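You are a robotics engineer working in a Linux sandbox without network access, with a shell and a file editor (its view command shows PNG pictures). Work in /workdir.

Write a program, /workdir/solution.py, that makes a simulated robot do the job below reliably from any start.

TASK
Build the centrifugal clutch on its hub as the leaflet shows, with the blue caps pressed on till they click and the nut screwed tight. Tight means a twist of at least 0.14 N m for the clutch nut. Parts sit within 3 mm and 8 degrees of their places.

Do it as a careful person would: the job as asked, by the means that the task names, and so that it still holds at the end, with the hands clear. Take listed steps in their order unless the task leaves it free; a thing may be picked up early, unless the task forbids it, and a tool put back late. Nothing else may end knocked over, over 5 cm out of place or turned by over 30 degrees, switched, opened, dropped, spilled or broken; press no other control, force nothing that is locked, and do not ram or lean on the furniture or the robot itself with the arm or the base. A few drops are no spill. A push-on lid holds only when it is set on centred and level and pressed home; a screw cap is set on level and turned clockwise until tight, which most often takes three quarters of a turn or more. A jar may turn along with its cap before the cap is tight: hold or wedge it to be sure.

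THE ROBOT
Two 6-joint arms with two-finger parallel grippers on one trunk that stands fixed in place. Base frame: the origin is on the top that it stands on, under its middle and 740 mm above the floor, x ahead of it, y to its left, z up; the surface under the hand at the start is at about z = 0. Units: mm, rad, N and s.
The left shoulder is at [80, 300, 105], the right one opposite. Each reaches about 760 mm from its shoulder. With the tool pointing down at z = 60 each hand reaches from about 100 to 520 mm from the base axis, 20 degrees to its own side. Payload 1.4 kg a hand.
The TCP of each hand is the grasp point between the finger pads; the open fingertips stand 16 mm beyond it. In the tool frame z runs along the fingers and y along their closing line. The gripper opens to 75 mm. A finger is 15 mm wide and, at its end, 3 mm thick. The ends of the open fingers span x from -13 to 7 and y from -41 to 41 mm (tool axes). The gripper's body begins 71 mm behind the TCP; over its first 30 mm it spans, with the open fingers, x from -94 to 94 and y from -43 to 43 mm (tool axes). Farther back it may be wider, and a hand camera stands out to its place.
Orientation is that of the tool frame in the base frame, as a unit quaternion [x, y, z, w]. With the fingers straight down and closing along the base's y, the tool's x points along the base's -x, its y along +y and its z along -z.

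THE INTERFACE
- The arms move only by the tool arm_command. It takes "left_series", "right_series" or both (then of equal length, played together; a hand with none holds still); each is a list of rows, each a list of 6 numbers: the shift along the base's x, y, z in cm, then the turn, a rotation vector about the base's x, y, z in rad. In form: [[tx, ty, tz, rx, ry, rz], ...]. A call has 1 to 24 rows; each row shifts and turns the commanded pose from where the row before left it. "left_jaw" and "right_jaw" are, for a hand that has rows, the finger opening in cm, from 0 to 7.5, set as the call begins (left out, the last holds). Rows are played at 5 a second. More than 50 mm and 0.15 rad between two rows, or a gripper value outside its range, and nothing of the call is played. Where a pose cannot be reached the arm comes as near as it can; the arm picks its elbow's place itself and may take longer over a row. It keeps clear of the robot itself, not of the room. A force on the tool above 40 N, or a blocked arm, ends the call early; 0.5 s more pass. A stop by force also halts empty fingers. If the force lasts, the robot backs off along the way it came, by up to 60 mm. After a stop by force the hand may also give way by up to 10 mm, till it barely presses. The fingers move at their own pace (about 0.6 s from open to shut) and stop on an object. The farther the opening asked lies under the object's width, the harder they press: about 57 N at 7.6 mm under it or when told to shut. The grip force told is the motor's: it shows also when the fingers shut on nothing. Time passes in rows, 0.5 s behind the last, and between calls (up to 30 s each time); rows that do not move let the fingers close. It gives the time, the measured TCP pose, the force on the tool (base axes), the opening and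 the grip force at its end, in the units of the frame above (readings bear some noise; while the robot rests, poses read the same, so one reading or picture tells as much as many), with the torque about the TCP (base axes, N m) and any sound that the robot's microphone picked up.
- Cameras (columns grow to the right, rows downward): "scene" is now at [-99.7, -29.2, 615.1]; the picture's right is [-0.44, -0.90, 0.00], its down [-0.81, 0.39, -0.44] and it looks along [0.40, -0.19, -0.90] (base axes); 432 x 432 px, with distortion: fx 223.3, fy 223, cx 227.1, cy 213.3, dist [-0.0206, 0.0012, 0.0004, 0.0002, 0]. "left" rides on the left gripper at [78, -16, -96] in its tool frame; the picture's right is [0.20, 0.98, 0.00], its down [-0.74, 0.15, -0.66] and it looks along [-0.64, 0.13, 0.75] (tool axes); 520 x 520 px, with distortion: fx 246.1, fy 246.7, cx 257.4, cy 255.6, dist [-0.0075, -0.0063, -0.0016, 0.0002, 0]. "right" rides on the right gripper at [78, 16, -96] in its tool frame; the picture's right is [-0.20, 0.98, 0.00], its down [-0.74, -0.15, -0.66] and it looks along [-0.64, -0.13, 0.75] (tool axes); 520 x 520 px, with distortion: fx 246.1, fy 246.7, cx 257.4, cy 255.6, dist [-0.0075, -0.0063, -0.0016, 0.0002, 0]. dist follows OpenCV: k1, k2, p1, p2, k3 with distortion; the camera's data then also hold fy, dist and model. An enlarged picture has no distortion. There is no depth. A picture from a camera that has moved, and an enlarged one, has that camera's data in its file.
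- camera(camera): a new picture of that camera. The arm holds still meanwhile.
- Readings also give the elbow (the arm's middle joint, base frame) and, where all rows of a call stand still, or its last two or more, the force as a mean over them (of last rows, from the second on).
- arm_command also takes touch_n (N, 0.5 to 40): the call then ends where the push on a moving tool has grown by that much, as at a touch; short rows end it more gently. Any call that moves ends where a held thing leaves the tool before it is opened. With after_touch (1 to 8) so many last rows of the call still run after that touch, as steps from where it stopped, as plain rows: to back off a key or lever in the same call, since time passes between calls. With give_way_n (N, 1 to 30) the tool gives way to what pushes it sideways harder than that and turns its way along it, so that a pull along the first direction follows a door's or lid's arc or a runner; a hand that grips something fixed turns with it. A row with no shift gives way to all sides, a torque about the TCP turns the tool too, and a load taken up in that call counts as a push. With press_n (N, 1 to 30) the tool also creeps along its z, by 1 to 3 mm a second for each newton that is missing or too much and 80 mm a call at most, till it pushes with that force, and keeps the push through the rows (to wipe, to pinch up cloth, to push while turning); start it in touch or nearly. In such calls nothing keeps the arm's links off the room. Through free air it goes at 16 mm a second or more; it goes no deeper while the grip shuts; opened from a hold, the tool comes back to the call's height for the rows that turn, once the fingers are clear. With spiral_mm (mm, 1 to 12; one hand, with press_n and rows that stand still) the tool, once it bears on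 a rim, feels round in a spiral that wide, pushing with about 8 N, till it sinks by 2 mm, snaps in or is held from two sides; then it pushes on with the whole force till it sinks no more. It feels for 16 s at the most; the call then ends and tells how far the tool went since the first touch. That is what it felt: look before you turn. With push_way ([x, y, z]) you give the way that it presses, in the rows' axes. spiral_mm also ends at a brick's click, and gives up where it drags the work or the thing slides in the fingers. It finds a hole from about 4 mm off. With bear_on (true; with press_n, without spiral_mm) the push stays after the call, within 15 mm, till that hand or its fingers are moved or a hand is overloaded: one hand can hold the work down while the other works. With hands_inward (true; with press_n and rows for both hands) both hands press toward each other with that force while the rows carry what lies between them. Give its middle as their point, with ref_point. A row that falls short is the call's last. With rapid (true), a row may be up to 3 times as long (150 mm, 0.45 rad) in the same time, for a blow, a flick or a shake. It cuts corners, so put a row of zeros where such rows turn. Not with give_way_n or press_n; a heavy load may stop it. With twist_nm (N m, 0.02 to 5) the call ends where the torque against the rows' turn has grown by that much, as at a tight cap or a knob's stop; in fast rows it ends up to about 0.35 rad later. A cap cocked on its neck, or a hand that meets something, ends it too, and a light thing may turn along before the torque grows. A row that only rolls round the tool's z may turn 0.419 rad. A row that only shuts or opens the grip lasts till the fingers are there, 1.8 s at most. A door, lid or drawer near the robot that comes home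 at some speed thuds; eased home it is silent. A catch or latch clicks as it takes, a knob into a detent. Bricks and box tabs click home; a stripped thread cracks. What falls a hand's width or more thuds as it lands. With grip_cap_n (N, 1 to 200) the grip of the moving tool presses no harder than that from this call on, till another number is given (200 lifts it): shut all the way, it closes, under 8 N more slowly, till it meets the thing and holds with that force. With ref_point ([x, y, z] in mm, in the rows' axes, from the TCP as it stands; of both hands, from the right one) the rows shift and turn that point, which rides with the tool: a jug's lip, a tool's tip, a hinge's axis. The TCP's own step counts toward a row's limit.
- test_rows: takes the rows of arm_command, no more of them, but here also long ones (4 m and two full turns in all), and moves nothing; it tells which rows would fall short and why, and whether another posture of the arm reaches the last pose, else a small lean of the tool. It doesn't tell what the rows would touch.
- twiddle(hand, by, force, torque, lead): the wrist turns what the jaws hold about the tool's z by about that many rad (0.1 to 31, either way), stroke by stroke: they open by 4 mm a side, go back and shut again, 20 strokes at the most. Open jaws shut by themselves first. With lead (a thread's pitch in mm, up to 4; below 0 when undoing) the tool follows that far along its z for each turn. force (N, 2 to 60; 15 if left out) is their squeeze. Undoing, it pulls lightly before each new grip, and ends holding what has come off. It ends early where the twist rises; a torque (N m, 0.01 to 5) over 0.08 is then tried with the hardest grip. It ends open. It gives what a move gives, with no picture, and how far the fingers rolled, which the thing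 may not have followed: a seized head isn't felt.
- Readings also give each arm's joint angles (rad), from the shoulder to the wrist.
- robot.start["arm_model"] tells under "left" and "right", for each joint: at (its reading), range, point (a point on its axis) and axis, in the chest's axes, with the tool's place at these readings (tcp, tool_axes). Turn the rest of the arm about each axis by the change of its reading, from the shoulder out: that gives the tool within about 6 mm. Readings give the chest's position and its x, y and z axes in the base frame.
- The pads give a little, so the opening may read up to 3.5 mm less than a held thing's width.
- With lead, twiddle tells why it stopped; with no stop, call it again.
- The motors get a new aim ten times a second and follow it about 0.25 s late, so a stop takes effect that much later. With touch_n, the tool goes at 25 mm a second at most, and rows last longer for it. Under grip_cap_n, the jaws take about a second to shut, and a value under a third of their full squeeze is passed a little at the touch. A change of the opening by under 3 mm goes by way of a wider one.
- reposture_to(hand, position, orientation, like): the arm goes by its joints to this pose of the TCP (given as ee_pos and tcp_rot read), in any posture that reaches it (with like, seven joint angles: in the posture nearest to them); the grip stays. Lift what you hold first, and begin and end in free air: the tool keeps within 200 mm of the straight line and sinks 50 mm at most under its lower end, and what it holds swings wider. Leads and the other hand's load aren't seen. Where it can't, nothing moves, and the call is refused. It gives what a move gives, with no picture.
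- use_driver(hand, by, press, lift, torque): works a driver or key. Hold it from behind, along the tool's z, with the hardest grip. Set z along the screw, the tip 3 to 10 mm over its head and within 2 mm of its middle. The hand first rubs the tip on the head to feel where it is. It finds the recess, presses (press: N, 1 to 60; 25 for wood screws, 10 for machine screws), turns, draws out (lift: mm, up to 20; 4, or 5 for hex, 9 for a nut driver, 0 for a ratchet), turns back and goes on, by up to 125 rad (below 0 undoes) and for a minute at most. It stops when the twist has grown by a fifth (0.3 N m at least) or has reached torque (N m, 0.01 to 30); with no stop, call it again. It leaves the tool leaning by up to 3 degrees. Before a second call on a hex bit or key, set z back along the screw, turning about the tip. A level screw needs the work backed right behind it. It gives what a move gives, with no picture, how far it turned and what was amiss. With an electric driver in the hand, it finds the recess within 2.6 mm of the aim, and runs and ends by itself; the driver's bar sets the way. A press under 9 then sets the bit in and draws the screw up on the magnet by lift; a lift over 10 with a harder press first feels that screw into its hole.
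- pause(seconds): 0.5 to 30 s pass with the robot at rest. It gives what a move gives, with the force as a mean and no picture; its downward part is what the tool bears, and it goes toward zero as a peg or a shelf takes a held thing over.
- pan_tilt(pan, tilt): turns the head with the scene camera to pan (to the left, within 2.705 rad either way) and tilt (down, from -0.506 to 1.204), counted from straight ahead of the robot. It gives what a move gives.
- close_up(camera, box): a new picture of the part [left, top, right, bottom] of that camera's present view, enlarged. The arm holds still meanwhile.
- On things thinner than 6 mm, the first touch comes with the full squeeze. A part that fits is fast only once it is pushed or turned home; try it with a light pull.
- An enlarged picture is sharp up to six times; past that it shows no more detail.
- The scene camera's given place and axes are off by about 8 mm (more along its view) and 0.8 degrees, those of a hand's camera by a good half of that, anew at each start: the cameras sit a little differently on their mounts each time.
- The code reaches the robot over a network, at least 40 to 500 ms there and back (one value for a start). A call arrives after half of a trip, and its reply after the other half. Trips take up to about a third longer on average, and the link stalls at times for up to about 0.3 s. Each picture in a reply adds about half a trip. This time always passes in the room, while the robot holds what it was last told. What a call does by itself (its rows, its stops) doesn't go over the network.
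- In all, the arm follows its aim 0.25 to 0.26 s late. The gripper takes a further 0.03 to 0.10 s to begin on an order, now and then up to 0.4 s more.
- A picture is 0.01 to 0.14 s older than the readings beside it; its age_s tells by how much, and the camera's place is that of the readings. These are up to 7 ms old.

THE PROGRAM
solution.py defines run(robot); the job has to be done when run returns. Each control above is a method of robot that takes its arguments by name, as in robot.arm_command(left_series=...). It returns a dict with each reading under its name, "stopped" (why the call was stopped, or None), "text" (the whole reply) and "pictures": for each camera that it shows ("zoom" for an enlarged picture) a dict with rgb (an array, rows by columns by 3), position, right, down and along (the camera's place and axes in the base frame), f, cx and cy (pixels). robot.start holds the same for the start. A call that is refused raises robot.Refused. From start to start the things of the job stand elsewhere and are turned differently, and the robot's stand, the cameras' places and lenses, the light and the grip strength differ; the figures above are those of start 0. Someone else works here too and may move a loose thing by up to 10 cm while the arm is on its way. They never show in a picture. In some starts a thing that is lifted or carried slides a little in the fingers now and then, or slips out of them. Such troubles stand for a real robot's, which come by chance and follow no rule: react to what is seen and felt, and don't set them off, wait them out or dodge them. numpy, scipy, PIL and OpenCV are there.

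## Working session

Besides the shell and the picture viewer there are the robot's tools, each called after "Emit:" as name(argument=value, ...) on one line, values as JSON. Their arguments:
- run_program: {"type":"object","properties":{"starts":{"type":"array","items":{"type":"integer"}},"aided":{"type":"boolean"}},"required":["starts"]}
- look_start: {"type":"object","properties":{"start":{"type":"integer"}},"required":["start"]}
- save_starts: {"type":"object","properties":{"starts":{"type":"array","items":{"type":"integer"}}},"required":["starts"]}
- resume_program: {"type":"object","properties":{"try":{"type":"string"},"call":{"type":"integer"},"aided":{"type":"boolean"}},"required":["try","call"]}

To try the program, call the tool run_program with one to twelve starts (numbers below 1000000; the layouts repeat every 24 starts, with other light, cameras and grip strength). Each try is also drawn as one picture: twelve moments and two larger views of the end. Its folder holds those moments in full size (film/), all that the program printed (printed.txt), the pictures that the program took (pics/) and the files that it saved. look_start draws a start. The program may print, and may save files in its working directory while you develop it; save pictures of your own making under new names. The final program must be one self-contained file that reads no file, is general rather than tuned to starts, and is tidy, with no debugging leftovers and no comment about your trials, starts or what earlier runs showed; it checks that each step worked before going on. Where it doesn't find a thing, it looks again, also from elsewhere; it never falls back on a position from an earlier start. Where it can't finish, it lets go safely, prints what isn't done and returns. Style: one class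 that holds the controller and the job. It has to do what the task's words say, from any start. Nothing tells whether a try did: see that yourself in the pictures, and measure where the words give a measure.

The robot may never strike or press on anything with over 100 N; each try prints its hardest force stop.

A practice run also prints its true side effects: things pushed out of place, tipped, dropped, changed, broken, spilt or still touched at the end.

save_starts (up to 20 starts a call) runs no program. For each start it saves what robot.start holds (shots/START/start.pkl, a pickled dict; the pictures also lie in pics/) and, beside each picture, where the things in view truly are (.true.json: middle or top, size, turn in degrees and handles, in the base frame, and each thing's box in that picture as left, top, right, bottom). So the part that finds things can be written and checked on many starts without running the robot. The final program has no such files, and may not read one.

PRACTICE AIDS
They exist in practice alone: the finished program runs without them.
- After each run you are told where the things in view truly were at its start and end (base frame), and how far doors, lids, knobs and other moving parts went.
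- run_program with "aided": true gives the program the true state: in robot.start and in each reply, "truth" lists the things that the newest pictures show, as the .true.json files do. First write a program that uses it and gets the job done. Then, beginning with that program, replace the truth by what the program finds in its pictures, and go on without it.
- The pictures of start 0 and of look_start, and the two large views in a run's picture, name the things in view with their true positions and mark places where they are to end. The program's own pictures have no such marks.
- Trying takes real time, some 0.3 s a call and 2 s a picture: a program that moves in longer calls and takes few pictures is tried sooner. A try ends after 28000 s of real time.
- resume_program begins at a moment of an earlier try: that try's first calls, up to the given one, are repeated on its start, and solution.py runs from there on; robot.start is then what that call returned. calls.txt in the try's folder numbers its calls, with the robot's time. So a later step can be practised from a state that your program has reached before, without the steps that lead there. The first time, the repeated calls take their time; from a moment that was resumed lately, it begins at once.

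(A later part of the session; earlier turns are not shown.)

Emit:
run_program(starts=[0,1,2,3,4,5,6,7,8,9,10,11], aided=true)

```text
start 0: the program ran to its end; ended at 118 s after 87 calls; force stops 0; side effects: none; picture: runs/007_start0/film.png
truly, at the start (base frame, mm): clutch shoe middle [165.0, -340.0, 8.0], turned -107.0 degrees; clutch shoe middle [434.0, -150.0, 8.0], turned 77.0 degrees; bronze pivot bush middle [255.0, 162.0, 17.0], turned -33.0 degrees; clutch shoe middle [249.0, -364.0, 8.0], turned -4.0 degrees; side plate middle [129.0, -520.0, 6.0], turned 174.0 degrees; needle bearing middle [311.0, -258.0, 24.0], turned 56.0 degrees; sprocket drum middle [451.0, -295.0, 24.0], turned 9.0 degrees; thrust washer middle [313.0, 38.0, 16.0], turned -103.0 degrees; blue retaining cap middle [250.0, 111.0, 14.0], turned -120.0 degrees; blue retaining cap middle [106.0, 170.0, 5.0], turned 134.0 degrees; clutch nut middle [264.0, -263.0, 8.0], turned 19.0 degrees; hand cleaner tin middle [665.0, 270.0, 50.0], turned -100.0 degrees; clutch leaflet middle [629.0, -130.0, 133.0], turned -90.0 degrees; rusty recoil spring middle [570.0, 520.0, 7.0], turned -90.0 degrees; scrap tray middle [170.0, 515.0, 14.0], turned -90.0 degrees; gasket set carton middle [675.0, -630.0, 55.0], turned -94.0 degrees
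truly, at the end (base frame, mm): bronze pivot bush middle [431.0, 49.0, 8.0], turned -32.0 degrees; rubber damper middle [179.0, -110.0, 7.0], turned -52.0 degrees; clutch shoe middle [165.0, -340.0, 8.0], turned -107.0 degrees; bronze pivot bush middle [104.0, -54.0, 8.0], turned -171.0 degrees; rubber damper middle [374.0, -33.0, 7.0], turned 96.0 degrees; clutch shoe middle [434.0, -150.0, 8.0], turned 77.0 degrees; bronze pivot bush middle [255.0, 162.0, 17.0], turned -33.0 degrees; rubber damper middle [413.0, -11.0, 7.0], turned -162.0 degrees; clutch shoe middle [249.0, -364.0, 8.0], turned -4.0 degrees; side plate middle [129.0, -520.0, 6.0], turned 174.0 degrees; needle bearing middle [311.0, -258.0, 24.0], turned 56.0 degrees; sprocket drum middle [451.0, -295.0, 24.0], turned 9.0 degrees; thrust washer middle [313.0, 38.0, 16.0], turned -103.0 degrees; blue retaining cap middle [448.0, 11.0, 5.0], turned -28.0 degrees; blue retaining cap middle [250.0, 111.0, 14.0], turned -120.0 degrees; blue retaining cap middle [106.0, 170.0, 5.0], turned 134.0 degrees

start 1: the program ran to its end; ended at 79 s after 87 calls; force stops 0; side effects: none; picture: runs/007_start1/film.png
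truly, at the start (base frame, mm): rubber damper middle [490.0, 273.0, 7.0], turned -43.0 degrees; clutch shoe middle [446.0, 13.0, 8.0], turned -15.0 degrees; bronze pivot bush middle [202.0, 101.0, 8.0], turned -151.0 degrees; rubber damper middle [346.0, 141.0, 15.0], turned -12.0 degrees; clutch shoe middle [462.0, -85.0, 8.0], turned 162.0 degrees; bronze pivot bush middle [89.0, 133.0, 8.0], turned 68.0 degrees; rubber damper middle [437.0, 255.0, 7.0], turned -130.0 degrees; clutch shoe middle [129.0, 13.0, 8.0], turned -135.0 degrees; side plate middle [234.0, -325.0, 6.0], turned -159.0 degrees; needle bearing middle [292.0, -126.0, 24.0], turned 54.0 degrees; sprocket drum middle [411.0, -319.0, 24.0], turned -8.0 degrees; thrust washer middle [354.0, 241.0, 11.0], turned -88.0 degrees; blue retaining cap middle [438.0, 174.0, 5.0], turned 81.0 degrees; blue retaining cap middle [496.0, 235.0, 5.0], turned -71.0 degrees; clutch nut middle [273.0, -52.0, 8.0], turned 117.0 degrees; cylinder head middle [445.0, -555.0, 12.0], turned -90.0 degrees
truly, at the end (base frame, mm): rubber damper middle [490.0, 273.0, 7.0], turned -43.0 degrees; clutch shoe middle [446.0, 13.0, 8.0], turned -15.0 degrees; rubber damper middle [346.0, 141.0, 15.0], turned -12.0 degrees; clutch shoe middle [462.0, -85.0, 8.0], turned 162.0 degrees; bronze pivot bush middle [89.0, 133.0, 8.0], turned 68.0 degrees; rubber damper middle [437.0, 255.0, 7.0], turned -130.0 degrees; clutch shoe middle [129.0, 13.0, 8.0], turned -135.0 degrees; side plate middle [234.0, -325.0, 6.0], turned -159.0 degrees; needle bearing middle [292.0, -126.0, 24.0], turned 54.0 degrees; sprocket drum middle [411.0, -319.0, 24.0], turned -8.0 degrees; thrust washer middle [354.0, 241.0, 11.0], turned -88.0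 degrees; blue retaining cap middle [438.0, 174.0, 5.0], turned 81.0 degrees; blue retaining cap middle [496.0, 235.0, 5.0], turned -71.0 degrees; blue retaining cap middle [280.0, 141.0, 13.0], turned 145.0 degrees; clutch nut middle [273.0, -52.0, 8.0], turned 117.0 degrees; copper head gasket middle [258.0, -560.0, 18.0], turned -90.0 degrees

start 2: the program ran to its end; ended at 84 s after 85 calls; force stops 0; side effects: none; picture: runs/007_start2/film.png
truly, at the start (base frame, mm): bronze pivot bush middle [422.0, 202.0, 8.0], turned -131.0 degrees; clutch shoe middle [81.0, -75.0, 8.0], turned -159.0 degrees; clutch shoe middle [395.0, -185.0, 8.0], turned -13.0 degrees; clutch shoe middle [382.0, -96.0, 8.0], turned 113.0 degrees; side plate middle [174.0, -496.0, 6.0], turned -164.0 degrees; needle bearing middle [428.0, -3.0, 24.0], turned -49.0 degrees; sprocket drum middle [359.0, -447.0, 24.0], turned -98.0 degrees; thrust washer middle [228.0, 92.0, 16.0], turned -87.0 degrees; blue retaining cap middle [415.0, 163.0, 5.0], turned 127.0 degrees; clutch nut middle [278.0, 133.0, 17.0], turned -48.0 degrees; clutch leaflet middle [562.0, -137.0, 133.0], turned -91.0 degrees; hand cleaner tin middle [615.0, 320.0, 50.0], turned -100.0 degrees; rusty recoil spring middle [520.0, 570.0, 7.0], turned -90.0 degrees; gasket set carton middle [625.0, -580.0, 55.0], turned -94.0 degrees; scrap tray middle [120.0, 565.0, 14.0], turned -90.0 degrees; cylinder head middle [395.0, -705.0, 12.0], turned -90.0 degrees
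truly, at the end (base frame, mm): bronze pivot bush middle [422.0, 202.0, 8.0], turned -131.0 degrees; rubber damper middle [343.0, 10.0, 7.0], turned 153.0 degrees; clutch shoe middle [81.0, -75.0, 8.0], turned -159.0 degrees; rubber damper middle [228.0, -12.0, 15.0], turned -43.0 degrees; clutch shoe middle [395.0, -185.0, 8.0], turned -13.0 degrees; rubber damper middle [304.0, 18.0, 7.0], turned -63.0 degrees; clutch shoe middle [382.0, -96.0, 8.0], turned 113.0 degrees; side plate middle [174.0, -496.0, 6.0], turned -164.0 degrees; needle bearing middle [428.0, -3.0, 24.0], turned -49.0 degrees; sprocket drum middle [359.0, -447.0, 24.0], turned -98.0 degrees; thrust washer middle [228.0, 92.0, 16.0], turned -87.0 degrees; blue retaining cap middle [373.0, 41.0, 5.0], turned 7.0 degrees; blue retaining cap middle [345.0, 96.0, 5.0], turned -16.0 degrees; blue retaining cap middle [415.0, 163.0, 5.0], turned 127.0 degrees; clutch nut middle [278.0, 133.0, 17.0], turned -48.0 degrees; scrap tray middle [120.0, 565.0, 14.0], turned -90.0 degrees

start 3: the program ran to its end; ended at 82 s after 86 calls; force stops 0; side effects: none; picture: runs/007_start3/film.png
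truly, at the start (base frame, mm): bronze pivot bush middle [469.0, 302.0, 8.0], turned -119.0 degrees; clutch shoe middle [161.0, 61.0, 8.0], turned -128.0 degrees; bronze pivot bush middle [377.0, 289.0, 8.0], turned 11.0 degrees; clutch shoe middle [439.0, 219.0, 8.0], turned -52.0 degrees; bronze pivot bush middle [359.0, 116.0, 16.0], turned 139.0 degrees; clutch shoe middle [400.0, 19.0, 8.0], turned 89.0 degrees; side plate middle [146.0, -103.0, 6.0], turned -102.0 degrees; needle bearing middle [319.0, 576.0, 24.0], turned -157.0 degrees; sprocket drum middle [458.0, -172.0, 24.0], turned 43.0 degrees; thrust washer middle [333.0, 348.0, 11.0], turned -112.0 degrees; blue retaining cap middle [430.0, 354.0, 5.0], turned -75.0 degrees; blue retaining cap middle [309.0, 402.0, 14.0], turned -84.0 degrees; clutch nut middle [486.0, 437.0, 8.0], turned -46.0 degrees; thick head washer middle [345.0, -443.0, 19.0], turned -90.0 degrees; cylinder head middle [445.0, -455.0, 12.0], turned -90.0 degrees; thick head washer middle [345.0, -491.0, 19.0], turned -90.0 degrees
truly, at the end (base frame, mm): bronze pivot bush middle [469.0, 302.0, 8.0], turned -119.0 degrees; clutch shoe middle [161.0, 61.0, 8.0], turned -128.0 degrees; bronze pivot bush middle [377.0, 289.0, 8.0], turned 11.0 degrees; clutch shoe middle [439.0, 219.0, 8.0], turned -52.0 degrees; clutch shoe middle [400.0, 19.0, 8.0], turned 89.0 degrees; side plate middle [146.0, -103.0, 6.0], turned -102.0 degrees; needle bearing middle [319.0, 576.0, 24.0], turned -157.0 degrees; sprocket drum middle [458.0, -172.0, 24.0], turned 43.0 degrees; thrust washer middle [333.0, 348.0, 11.0], turned -112.0 degrees; blue retaining cap middle [163.0, 204.0, 5.0], turned -91.0 degrees; blue retaining cap middle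 [430.0, 354.0, 5.0], turned -75.0 degrees; copper head gasket middle [258.0, -460.0, 18.0], turned -90.0 degrees; thick head washer middle [345.0, -443.0, 19.0], turned -90.0 degrees; thick head washer middle [345.0, -491.0, 19.0], turned -90.0 degrees; thick head washer middle [345.0, -539.0, 19.0], turned -90.0 degrees; cylinder head middle [445.0, -455.0, 12.0], turned -90.0 degrees

start 4: the program ran to its end; ended at 80 s after 87 calls; force stops 0; side effects: none; picture: runs/007_start4/film.png
truly, at the start (base frame, mm): bronze pivot bush middle [244.0, -540.0, 8.0], turned 84.0 degrees; rubber damper middle [533.0, -561.0, 16.0], turned 14.0 degrees; clutch shoe middle [412.0, -479.0, 8.0], turned -98.0 degrees; rubber damper middle [330.0, -599.0, 7.0], turned -86.0 degrees; clutch shoe middle [527.0, -364.0, 8.0], turned 177.0 degrees; bronze pivot bush middle [453.0, -560.0, 17.0], turned 60.0 degrees; rubber damper middle [257.0, -418.0, 15.0], turned 164.0 degrees; clutch shoe middle [311.0, -233.0, 8.0], turned -28.0 degrees; side plate middle [341.0, -41.0, 6.0], turned -81.0 degrees; needle bearing middle [631.0, -353.0, 24.0], turned -59.0 degrees; sprocket drum middle [-46.0, -181.0, 24.0], turned -67.0 degrees; thrust washer middle [500.0, -506.0, 11.0], turned 107.0 degrees; blue retaining cap middle [261.0, -498.0, 5.0], turned 52.0 degrees; blue retaining cap middle [143.0, -465.0, 5.0], turned 27.0 degrees; blue retaining cap middle [177.0, -399.0, 5.0], turned -47.0 degrees; clutch leaflet middle [100.0, -635.0, 133.0], turned 135.0 degrees
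truly, at the end (base frame, mm): bronze pivot bush middle [244.0, -540.0, 8.0], turned 84.0 degrees; rubber damper middle [533.0, -561.0, 16.0], turned 14.0 degrees; clutch shoe middle [412.0, -479.0, 8.0], turned -98.0 degrees; bronze pivot bush middle [406.0, -334.0, 8.0], turned -38.0 degrees; rubber damper middle [330.0, -599.0, 7.0], turned -86.0 degrees; clutch shoe middle [527.0, -364.0, 8.0], turned 177.0 degrees; bronze pivot bush middle [453.0, -560.0, 17.0], turned 60.0 degrees; rubber damper middle [257.0, -418.0, 15.0], turned 164.0 degrees; clutch shoe middle [311.0, -233.0, 8.0], turned -28.0 degrees; side plate middle [341.0, -41.0, 6.0], turned -81.0 degrees; needle bearing middle [631.0, -353.0, 24.0], turned -59.0 degrees; sprocket drum middle [-46.0, -181.0, 24.0], turned -67.0 degrees; thrust washer middle [500.0, -506.0, 11.0], turned 107.0 degrees; blue retaining cap middle [261.0, -498.0, 5.0], turned 52.0 degrees; blue retaining cap middle [143.0, -465.0, 5.0], turned 27.0 degrees; blue retaining cap middle [177.0, -399.0, 5.0], turned -47.0 degrees

start 5: the program ran to its end; ended at 83 s after 81 calls; force stops 0; side effects: none; picture: runs/007_start5/film.png
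truly, at the start (base frame, mm): rubber damper middle [420.0, 238.0, 7.0], turned 68.0 degrees; clutch shoe middle [442.0, 20.0, 8.0], turned 41.0 degrees; bronze pivot bush middle [358.0, 280.0, 17.0], turned 82.0 degrees; clutch shoe middle [143.0, 3.0, 8.0], turned -4.0 degrees; rubber damper middle [312.0, -152.0, 7.0], turned 152.0 degrees; clutch shoe middle [125.0, -128.0, 8.0], turned 173.0 degrees; side plate middle [228.0, -375.0, 6.0], turned 85.0 degrees; needle bearing middle [224.0, 62.0, 24.0], turned 63.0 degrees; sprocket drum middle [370.0, -339.0, 24.0], turned 118.0 degrees; thrust washer middle [306.0, 181.0, 15.0], turned -68.0 degrees; blue retaining cap middle [360.0, 353.0, 5.0], turned 176.0 degrees; clutch nut middle [422.0, 125.0, 8.0], turned -105.0 degrees; hand cleaner tin middle [665.0, 370.0, 50.0], turned -100.0 degrees; clutch leaflet middle [608.0, -27.0, 133.0], turned -93.0 degrees; gasket set carton middle [675.0, -530.0, 55.0], turned -94.0 degrees; cylinder head middle [445.0, -655.0, 12.0], turned -90.0 degrees
truly, at the end (base frame, mm): bronze pivot bush middle [115.0, 176.0, 8.0], turned -44.0 degrees; rubber damper middle [420.0, 238.0, 7.0], turned 68.0 degrees; clutch shoe middle [442.0, 20.0, 8.0], turned 41.0 degrees; rubber damper middle [280.0, 74.0, 7.0], turned -18.0 degrees; clutch shoe middle [143.0, 3.0, 8.0], turned -4.0 degrees; bronze pivot bush middle [257.0, 280.0, 17.0], turned 57.0 degrees; rubber damper middle [312.0, -152.0, 7.0], turned 152.0 degrees; clutch shoe middle [125.0, -128.0, 8.0], turned 173.0 degrees; side plate middle [228.0, -375.0, 6.0], turned 85.0 degrees; needle bearing middle [224.0, 62.0, 24.0], turned 63.0 degrees; sprocket drum middle [370.0, -339.0, 24.0], turned 118.0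 degrees; thrust washer middle [306.0, 181.0, 15.0], turned -68.0 degrees; blue retaining cap middle [260.0, 192.0, 14.0], turned -161.0 degrees; blue retaining cap middle [207.0, -9.0, 5.0], turned 29.0 degrees; clutch nut middle [422.0, 125.0, 8.0], turned -105.0 degrees; scrap tray middle [170.0, 615.0, 14.0], turned -90.0 degrees

start 6: the program ran to its end; ended at 75 s after 87 calls; force stops 0; side effects: none; picture: runs/007_start6/film.png
truly, at the start (base frame, mm): bronze pivot bush middle [324.0, 267.0, 8.0], turned 84.0 degrees; clutch shoe middle [166.0, -59.0, 8.0], turned -35.0 degrees; bronze pivot bush middle [438.0, 107.0, 8.0], turned 79.0 degrees; rubber damper middle [418.0, -76.0, 7.0], turned -89.0 degrees; clutch shoe middle [159.0, -163.0, 8.0], turned 2.0 degrees; bronze pivot bush middle [296.0, -255.0, 8.0], turned -61.0 degrees; rubber damper middle [161.0, 45.0, 7.0], turned 84.0 degrees; clutch shoe middle [468.0, -191.0, 8.0], turned -38.0 degrees; side plate middle [213.0, -448.0, 6.0], turned -131.0 degrees; needle bearing middle [469.0, -11.0, 24.0], turned 22.0 degrees; sprocket drum middle [390.0, -397.0, 24.0], turned -130.0 degrees; thrust washer middle [275.0, 34.0, 16.0], turned -95.0 degrees; blue retaining cap middle [469.0, 163.0, 5.0], turned -75.0 degrees; blue retaining cap middle [262.0, 160.0, 14.0], turned 95.0 degrees; clutch nut middle [330.0, 110.0, 17.0], turned -32.0 degrees; hand cleaner tin middle [665.0, 270.0, 50.0], turned -100.0 degrees
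truly, at the end (base frame, mm): bronze pivot bush middle [324.0, 267.0, 8.0], turned 84.0 degrees; rubber damper middle [290.0, 105.0, 16.0], turned 167.0 degrees; clutch shoe middle [166.0, -59.0, 8.0], turned -35.0 degrees; bronze pivot bush middle [438.0, 107.0, 8.0], turned 79.0 degrees; rubber damper middle [418.0, -76.0, 7.0], turned -89.0 degrees; clutch shoe middle [159.0, -163.0, 8.0], turned 2.0 degrees; bronze pivot bush middle [296.0, -255.0, 8.0], turned -61.0 degrees; clutch shoe middle [468.0, -191.0, 8.0], turned -38.0 degrees; side plate middle [213.0, -448.0, 6.0], turned -131.0 degrees; needle bearing middle [469.0, -11.0, 24.0], turned 22.0 degrees; sprocket drum middle [390.0, -397.0, 24.0], turned -130.0 degrees; thrust washer middle [275.0, 34.0, 16.0], turned -95.0 degrees; blue retaining cap middle [469.0, 163.0, 5.0], turned -75.0 degrees; blue retaining cap middle [320.0, 48.0, 14.0], turned -98.0 degrees; clutch nut middle [330.0, 110.0, 17.0], turned -32.0 degrees; scrap tray middle [170.0, 515.0, 14.0], turned -90.0 degrees

start 7: the program ran to its end; ended at 85 s after 87 calls; force stops 0; side effects: none; picture: runs/007_start7/film.png
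truly, at the start (base frame, mm): rubber damper middle [343.0, 192.0, 16.0], turned -172.0 degrees; clutch shoe middle [167.0, -109.0, 8.0], turned -148.0 degrees; clutch shoe middle [446.0, -37.0, 8.0], turned 164.0 degrees; clutch shoe middle [405.0, -194.0, 8.0], turned 31.0 degrees; needle bearing middle [448.0, 123.0, 24.0], turned 12.0 degrees; sprocket drum middle [532.0, -397.0, 24.0], turned 85.0 degrees; thrust washer middle [342.0, 108.0, 11.0], turned -76.0 degrees; blue retaining cap middle [471.0, -183.0, 5.0], turned 116.0 degrees; blue retaining cap middle [171.0, 114.0, 5.0], turned -102.0 degrees; clutch nut middle [63.0, 165.0, 8.0], turned -70.0 degrees; hand cleaner tin middle [665.0, 320.0, 50.0], turned -100.0 degrees; clutch leaflet middle [616.0, -67.0, 133.0], turned -88.0 degrees; rusty recoil spring middle [570.0, 570.0, 7.0], turned -90.0 degrees; scrap tray middle [170.0, 565.0, 14.0], turned -90.0 degrees; gasket set carton middle [675.0, -580.0, 55.0], turned -94.0 degrees; cylinder head middle [445.0, -705.0, 12.0], turned -90.0 degrees
truly, at the end (base frame, mm): bronze pivot bush middle [453.0, 33.0, 8.0], turned -54.0 degrees; clutch shoe middle [167.0, -109.0, 8.0], turned -148.0 degrees; bronze pivot bush middle [308.0, 7.0, 6.0], turned -178.0 degrees; clutch shoe middle [446.0, -37.0, 8.0], turned 164.0 degrees; bronze pivot bush middle [293.0, -171.0, 6.0], turned -4.0 degrees; rubber damper middle [237.0, -161.0, 7.0], turned -67.0 degrees; clutch shoe middle [405.0, -194.0, 8.0], turned 31.0 degrees; side plate middle [186.0, -397.0, 6.0], turned 7.0 degrees; needle bearing middle [448.0, 123.0, 24.0], turned 12.0 degrees; sprocket drum middle [532.0, -397.0, 24.0], turned 85.0 degrees; thrust washer middle [342.0, 108.0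, 11.0], turned -76.0 degrees; blue retaining cap middle [471.0, -183.0, 5.0], turned 116.0 degrees; blue retaining cap middle [171.0, 114.0, 5.0], turned -102.0 degrees; clutch nut middle [63.0, 165.0, 8.0], turned -70.0 degrees; scrap tray middle [170.0, 565.0, 14.0], turned -90.0 degrees; thick head washer middle [345.0, -693.0, 19.0], turned -90.0 degrees

start 8: the program ran to its end; ended at 107 s after 89 calls; force stops 0; side effects: none; picture: runs/007_start8/film.png
truly, at the start (base frame, mm): clutch shoe middle [116.0, -147.0, 8.0], turned 97.0 degrees; rubber damper middle [470.0, 89.0, 7.0], turned 102.0 degrees; clutch shoe middle [290.0, -242.0, 8.0], turned 131.0 degrees; clutch shoe middle [347.0, -415.0, 8.0], turned 50.0 degrees; side plate middle [201.0, -364.0, 6.0], turned 2.0 degrees; needle bearing middle [140.0, 122.0, 24.0], turned -28.0 degrees; sprocket drum middle [427.0, -201.0, 24.0], turned -107.0 degrees; thrust washer middle [249.0, 86.0, 11.0], turned -86.0 degrees; blue retaining cap middle [223.0, 177.0, 14.0], turned -155.0 degrees; blue retaining cap middle [107.0, 175.0, 5.0], turned -118.0 degrees; clutch nut middle [328.0, 321.0, 8.0], turned 18.0 degrees; hand cleaner tin middle [665.0, 320.0, 50.0], turned -100.0 degrees; clutch leaflet middle [615.0, -68.0, 133.0], turned -92.0 degrees; rusty recoil spring middle [570.0, 570.0, 7.0], turned -90.0 degrees; scrap tray middle [170.0, 565.0, 14.0], turned -90.0 degrees; gasket set carton middle [675.0, -580.0, 55.0], turned -94.0 degrees
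truly, at the end (base frame, mm): bronze pivot bush middle [190.0, 77.0, 8.0], turned -156.0 degrees; rubber damper middle [487.0, 6.0, 7.0], turned -79.0 degrees; clutch shoe middle [116.0, -147.0, 8.0], turned 97.0 degrees; bronze pivot bush middle [168.0, -80.0, 8.0], turned 141.0 degrees; clutch shoe middle [290.0, -242.0, 8.0], turned 131.0 degrees; bronze pivot bush middle [201.0, 1.0, 8.0], turned -101.0 degrees; rubber damper middle [272.0, -132.0, 15.0], turned 155.0 degrees; clutch shoe middle [347.0, -415.0, 8.0], turned 50.0 degrees; side plate middle [201.0, -364.0, 6.0], turned 2.0 degrees; needle bearing middle [140.0, 122.0, 24.0], turned -28.0 degrees; sprocket drum middle [427.0, -201.0, 24.0], turned -107.0 degrees; thrust washer middle [249.0, 86.0, 11.0], turned -86.0 degrees; blue retaining cap middle [332.0, 51.0, 14.0], turned -5.0 degrees; blue retaining cap middle [107.0, 175.0, 5.0], turned -118.0 degrees; clutch nut middle [328.0, 321.0, 8.0], turned 18.0 degrees; scrap tray middle [170.0, 565.0, 14.0], turned -90.0 degrees

start 9: the program ran to its end; ended at 106 s after 86 calls; force stops 0; side effects: none; picture: runs/007_start9/film.png
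truly, at the start (base frame, mm): rubber damper middle [411.0, 148.0, 7.0], turned 27.0 degrees; clutch shoe middle [444.0, -29.0, 8.0], turned 7.0 degrees; bronze pivot bush middle [468.0, 144.0, 8.0], turned -96.0 degrees; clutch shoe middle [260.0, -73.0, 8.0], turned -53.0 degrees; clutch shoe middle [352.0, -77.0, 8.0], turned 19.0 degrees; side plate middle [157.0, -189.0, 6.0], turned 77.0 degrees; needle bearing middle [225.0, 134.0, 24.0], turned -80.0 degrees; sprocket drum middle [393.0, -267.0, 24.0], turned 21.0 degrees; thrust washer middle [316.0, 277.0, 11.0], turned -68.0 degrees; blue retaining cap middle [510.0, 323.0, 5.0], turned -167.0 degrees; blue retaining cap middle [412.0, 83.0, 5.0], turned -101.0 degrees; clutch nut middle [192.0, 281.0, 8.0], turned 176.0 degrees; cylinder head middle [445.0, -555.0, 12.0], turned -90.0 degrees; clutch leaflet middle [602.0, 60.0, 133.0], turned -91.0 degrees; gasket set carton middle [675.0, -430.0, 55.0], turned -94.0 degrees; copper head gasket middle [258.0, -560.0, 18.0], turned -90.0 degrees
truly, at the end (base frame, mm): bronze pivot bush middle [151.0, 62.0, 8.0], turned -21.0 degrees; rubber damper middle [411.0, 148.0, 7.0], turned 27.0 degrees; clutch shoe middle [444.0, -29.0, 8.0], turned 7.0 degrees; bronze pivot bush middle [468.0, 144.0, 8.0], turned -96.0 degrees; clutch shoe middle [260.0, -73.0, 8.0], turned -53.0 degrees; bronze pivot bush middle [186.0, 45.0, 8.0], turned 151.0 degrees; rubber damper middle [449.0, 41.0, 7.0], turned -128.0 degrees; clutch shoe middle [352.0, -77.0, 8.0], turned 19.0 degrees; side plate middle [157.0, -189.0, 6.0], turned 77.0 degrees; needle bearing middle [225.0, 134.0, 24.0], turned -80.0 degrees; sprocket drum middle [393.0, -267.0, 24.0], turned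 21.0 degrees; thrust washer middle [316.0, 277.0, 11.0], turned -68.0 degrees; clutch nut middle [192.0, 281.0, 8.0], turned 176.0 degrees; copper head gasket middle [258.0, -560.0, 18.0], turned -90.0 degrees; thick head washer middle [345.0, -543.0, 19.0], turned -90.0 degrees; thick head washer middle [345.0, -591.0, 19.0], turned -90.0 degrees

start 10: the program ran to its end; ended at 120 s after 85 calls; force stops 0; side effects: none; picture: runs/007_start10/film.png
truly, at the start (base frame, mm): clutch shoe middle [154.0, -160.0, 8.0], turned -44.0 degrees; clutch shoe middle [459.0, -140.0, 8.0], turned -123.0 degrees; clutch shoe middle [422.0, -346.0, 8.0], turned 49.0 degrees; side plate middle [295.0, -337.0, 6.0], turned 13.0 degrees; needle bearing middle [52.0, -85.0, 24.0], turned -8.0 degrees; sprocket drum middle [356.0, -524.0, 24.0], turned 59.0 degrees; thrust washer middle [291.0, 57.0, 11.0], turned -73.0 degrees; blue retaining cap middle [489.0, -51.0, 5.0], turned 128.0 degrees; clutch nut middle [342.0, 62.0, 17.0], turned 69.0 degrees; hand cleaner tin middle [665.0, 270.0, 50.0], turned -100.0 degrees; clutch leaflet middle [629.0, -130.0, 133.0], turned -90.0 degrees; rusty recoil spring middle [570.0, 520.0, 7.0], turned -90.0 degrees; scrap tray middle [170.0, 515.0, 14.0], turned -90.0 degrees; gasket set carton middle [675.0, -630.0, 55.0], turned -94.0 degrees
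truly, at the end (base frame, mm): bronze pivot bush middle [343.0, -38.0, 8.0], turned 20.0 degrees; rubber damper middle [411.0, -13.0, 7.0], turned -143.0 degrees; clutch shoe middle [154.0, -160.0, 8.0], turned -44.0 degrees; rubber damper middle [444.0, 20.0, 7.0], turned -47.0 degrees; clutch shoe middle [459.0, -140.0, 8.0], turned -123.0 degrees; bronze pivot bush middle [216.0, -57.0, 8.0], turned -12.0 degrees; rubber damper middle [299.0, 158.0, 16.0], turned -120.0 degrees; clutch shoe middle [422.0, -346.0, 8.0], turned 49.0 degrees; side plate middle [295.0, -337.0, 6.0], turned 13.0 degrees; needle bearing middle [52.0, -85.0, 24.0], turned -8.0 degrees; sprocket drum middle [356.0, -524.0, 24.0], turned 59.0 degrees; thrust washer middle [291.0, 57.0, 11.0], turned -73.0 degrees; blue retaining cap middle [489.0, -51.0, 5.0], turned 128.0 degrees; blue retaining cap middle [265.0, 133.0, 14.0], turned 86.0 degrees; clutch nut middle [342.0, 62.0, 17.0], turned 69.0 degrees; scrap tray middle [170.0, 515.0, 14.0], turned -90.0 degrees

start 11: the program ran to its end; ended at 105 s after 83 calls; force stops 0; side effects: none; picture: runs/007_start11/film.png
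truly, at the start (base frame, mm): bronze pivot bush middle [396.0, 385.0, 6.0], turned -98.0 degrees; rubber damper middle [397.0, 187.0, 7.0], turned 135.0 degrees; clutch shoe middle [447.0, 71.0, 8.0], turned -82.0 degrees; rubber damper middle [445.0, 245.0, 7.0], turned 147.0 degrees; clutch shoe middle [160.0, 66.0, 8.0], turned -8.0 degrees; bronze pivot bush middle [453.0, 372.0, 8.0], turned -74.0 degrees; clutch shoe middle [413.0, -66.0, 8.0], turned -112.0 degrees; side plate middle [290.0, -149.0, 6.0], turned -43.0 degrees; needle bearing middle [442.0, 191.0, 24.0], turned -114.0 degrees; sprocket drum middle [502.0, -233.0, 24.0], turned -100.0 degrees; thrust washer middle [251.0, 243.0, 11.0], turned -95.0 degrees; blue retaining cap middle [308.0, 309.0, 14.0], turned 77.0 degrees; blue retaining cap middle [398.0, 154.0, 5.0], turned -149.0 degrees; clutch nut middle [239.0, 173.0, 8.0], turned 175.0 degrees; clutch leaflet middle [593.0, 138.0, 133.0], turned -91.0 degrees; thick head washer middle [345.0, -543.0, 19.0], turned -90.0 degrees
truly, at the end (base frame, mm): bronze pivot bush middle [396.0, 385.0, 6.0], turned -98.0 degrees; rubber damper middle [397.0, 187.0, 7.0], turned 135.0 degrees; clutch shoe middle [447.0, 71.0, 8.0], turned -82.0 degrees; clutch shoe middle [160.0, 66.0, 8.0], turned -8.0 degrees; bronze pivot bush middle [453.0, 372.0, 8.0], turned -74.0 degrees; clutch shoe middle [413.0, -66.0, 8.0], turned -112.0 degrees; side plate middle [290.0, -149.0, 6.0], turned -43.0 degrees; needle bearing middle [442.0, 191.0, 24.0], turned -114.0 degrees; sprocket drum middle [502.0, -233.0, 24.0], turned -100.0 degrees; thrust washer middle [251.0, 243.0, 11.0], turned -95.0 degrees; blue retaining cap middle [308.0, 309.0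, 14.0], turned 77.0 degrees; blue retaining cap middle [398.0, 154.0, 5.0], turned -149.0 degrees; clutch nut middle [239.0, 173.0, 8.0], turned 175.0 degrees; copper head gasket middle [258.0, -560.0, 18.0], turned -90.0 degrees; thick head washer middle [345.0, -543.0, 19.0], turned -90.0 degrees; thick head washer middle [345.0, -591.0, 19.0], turned -90.0 degrees
```

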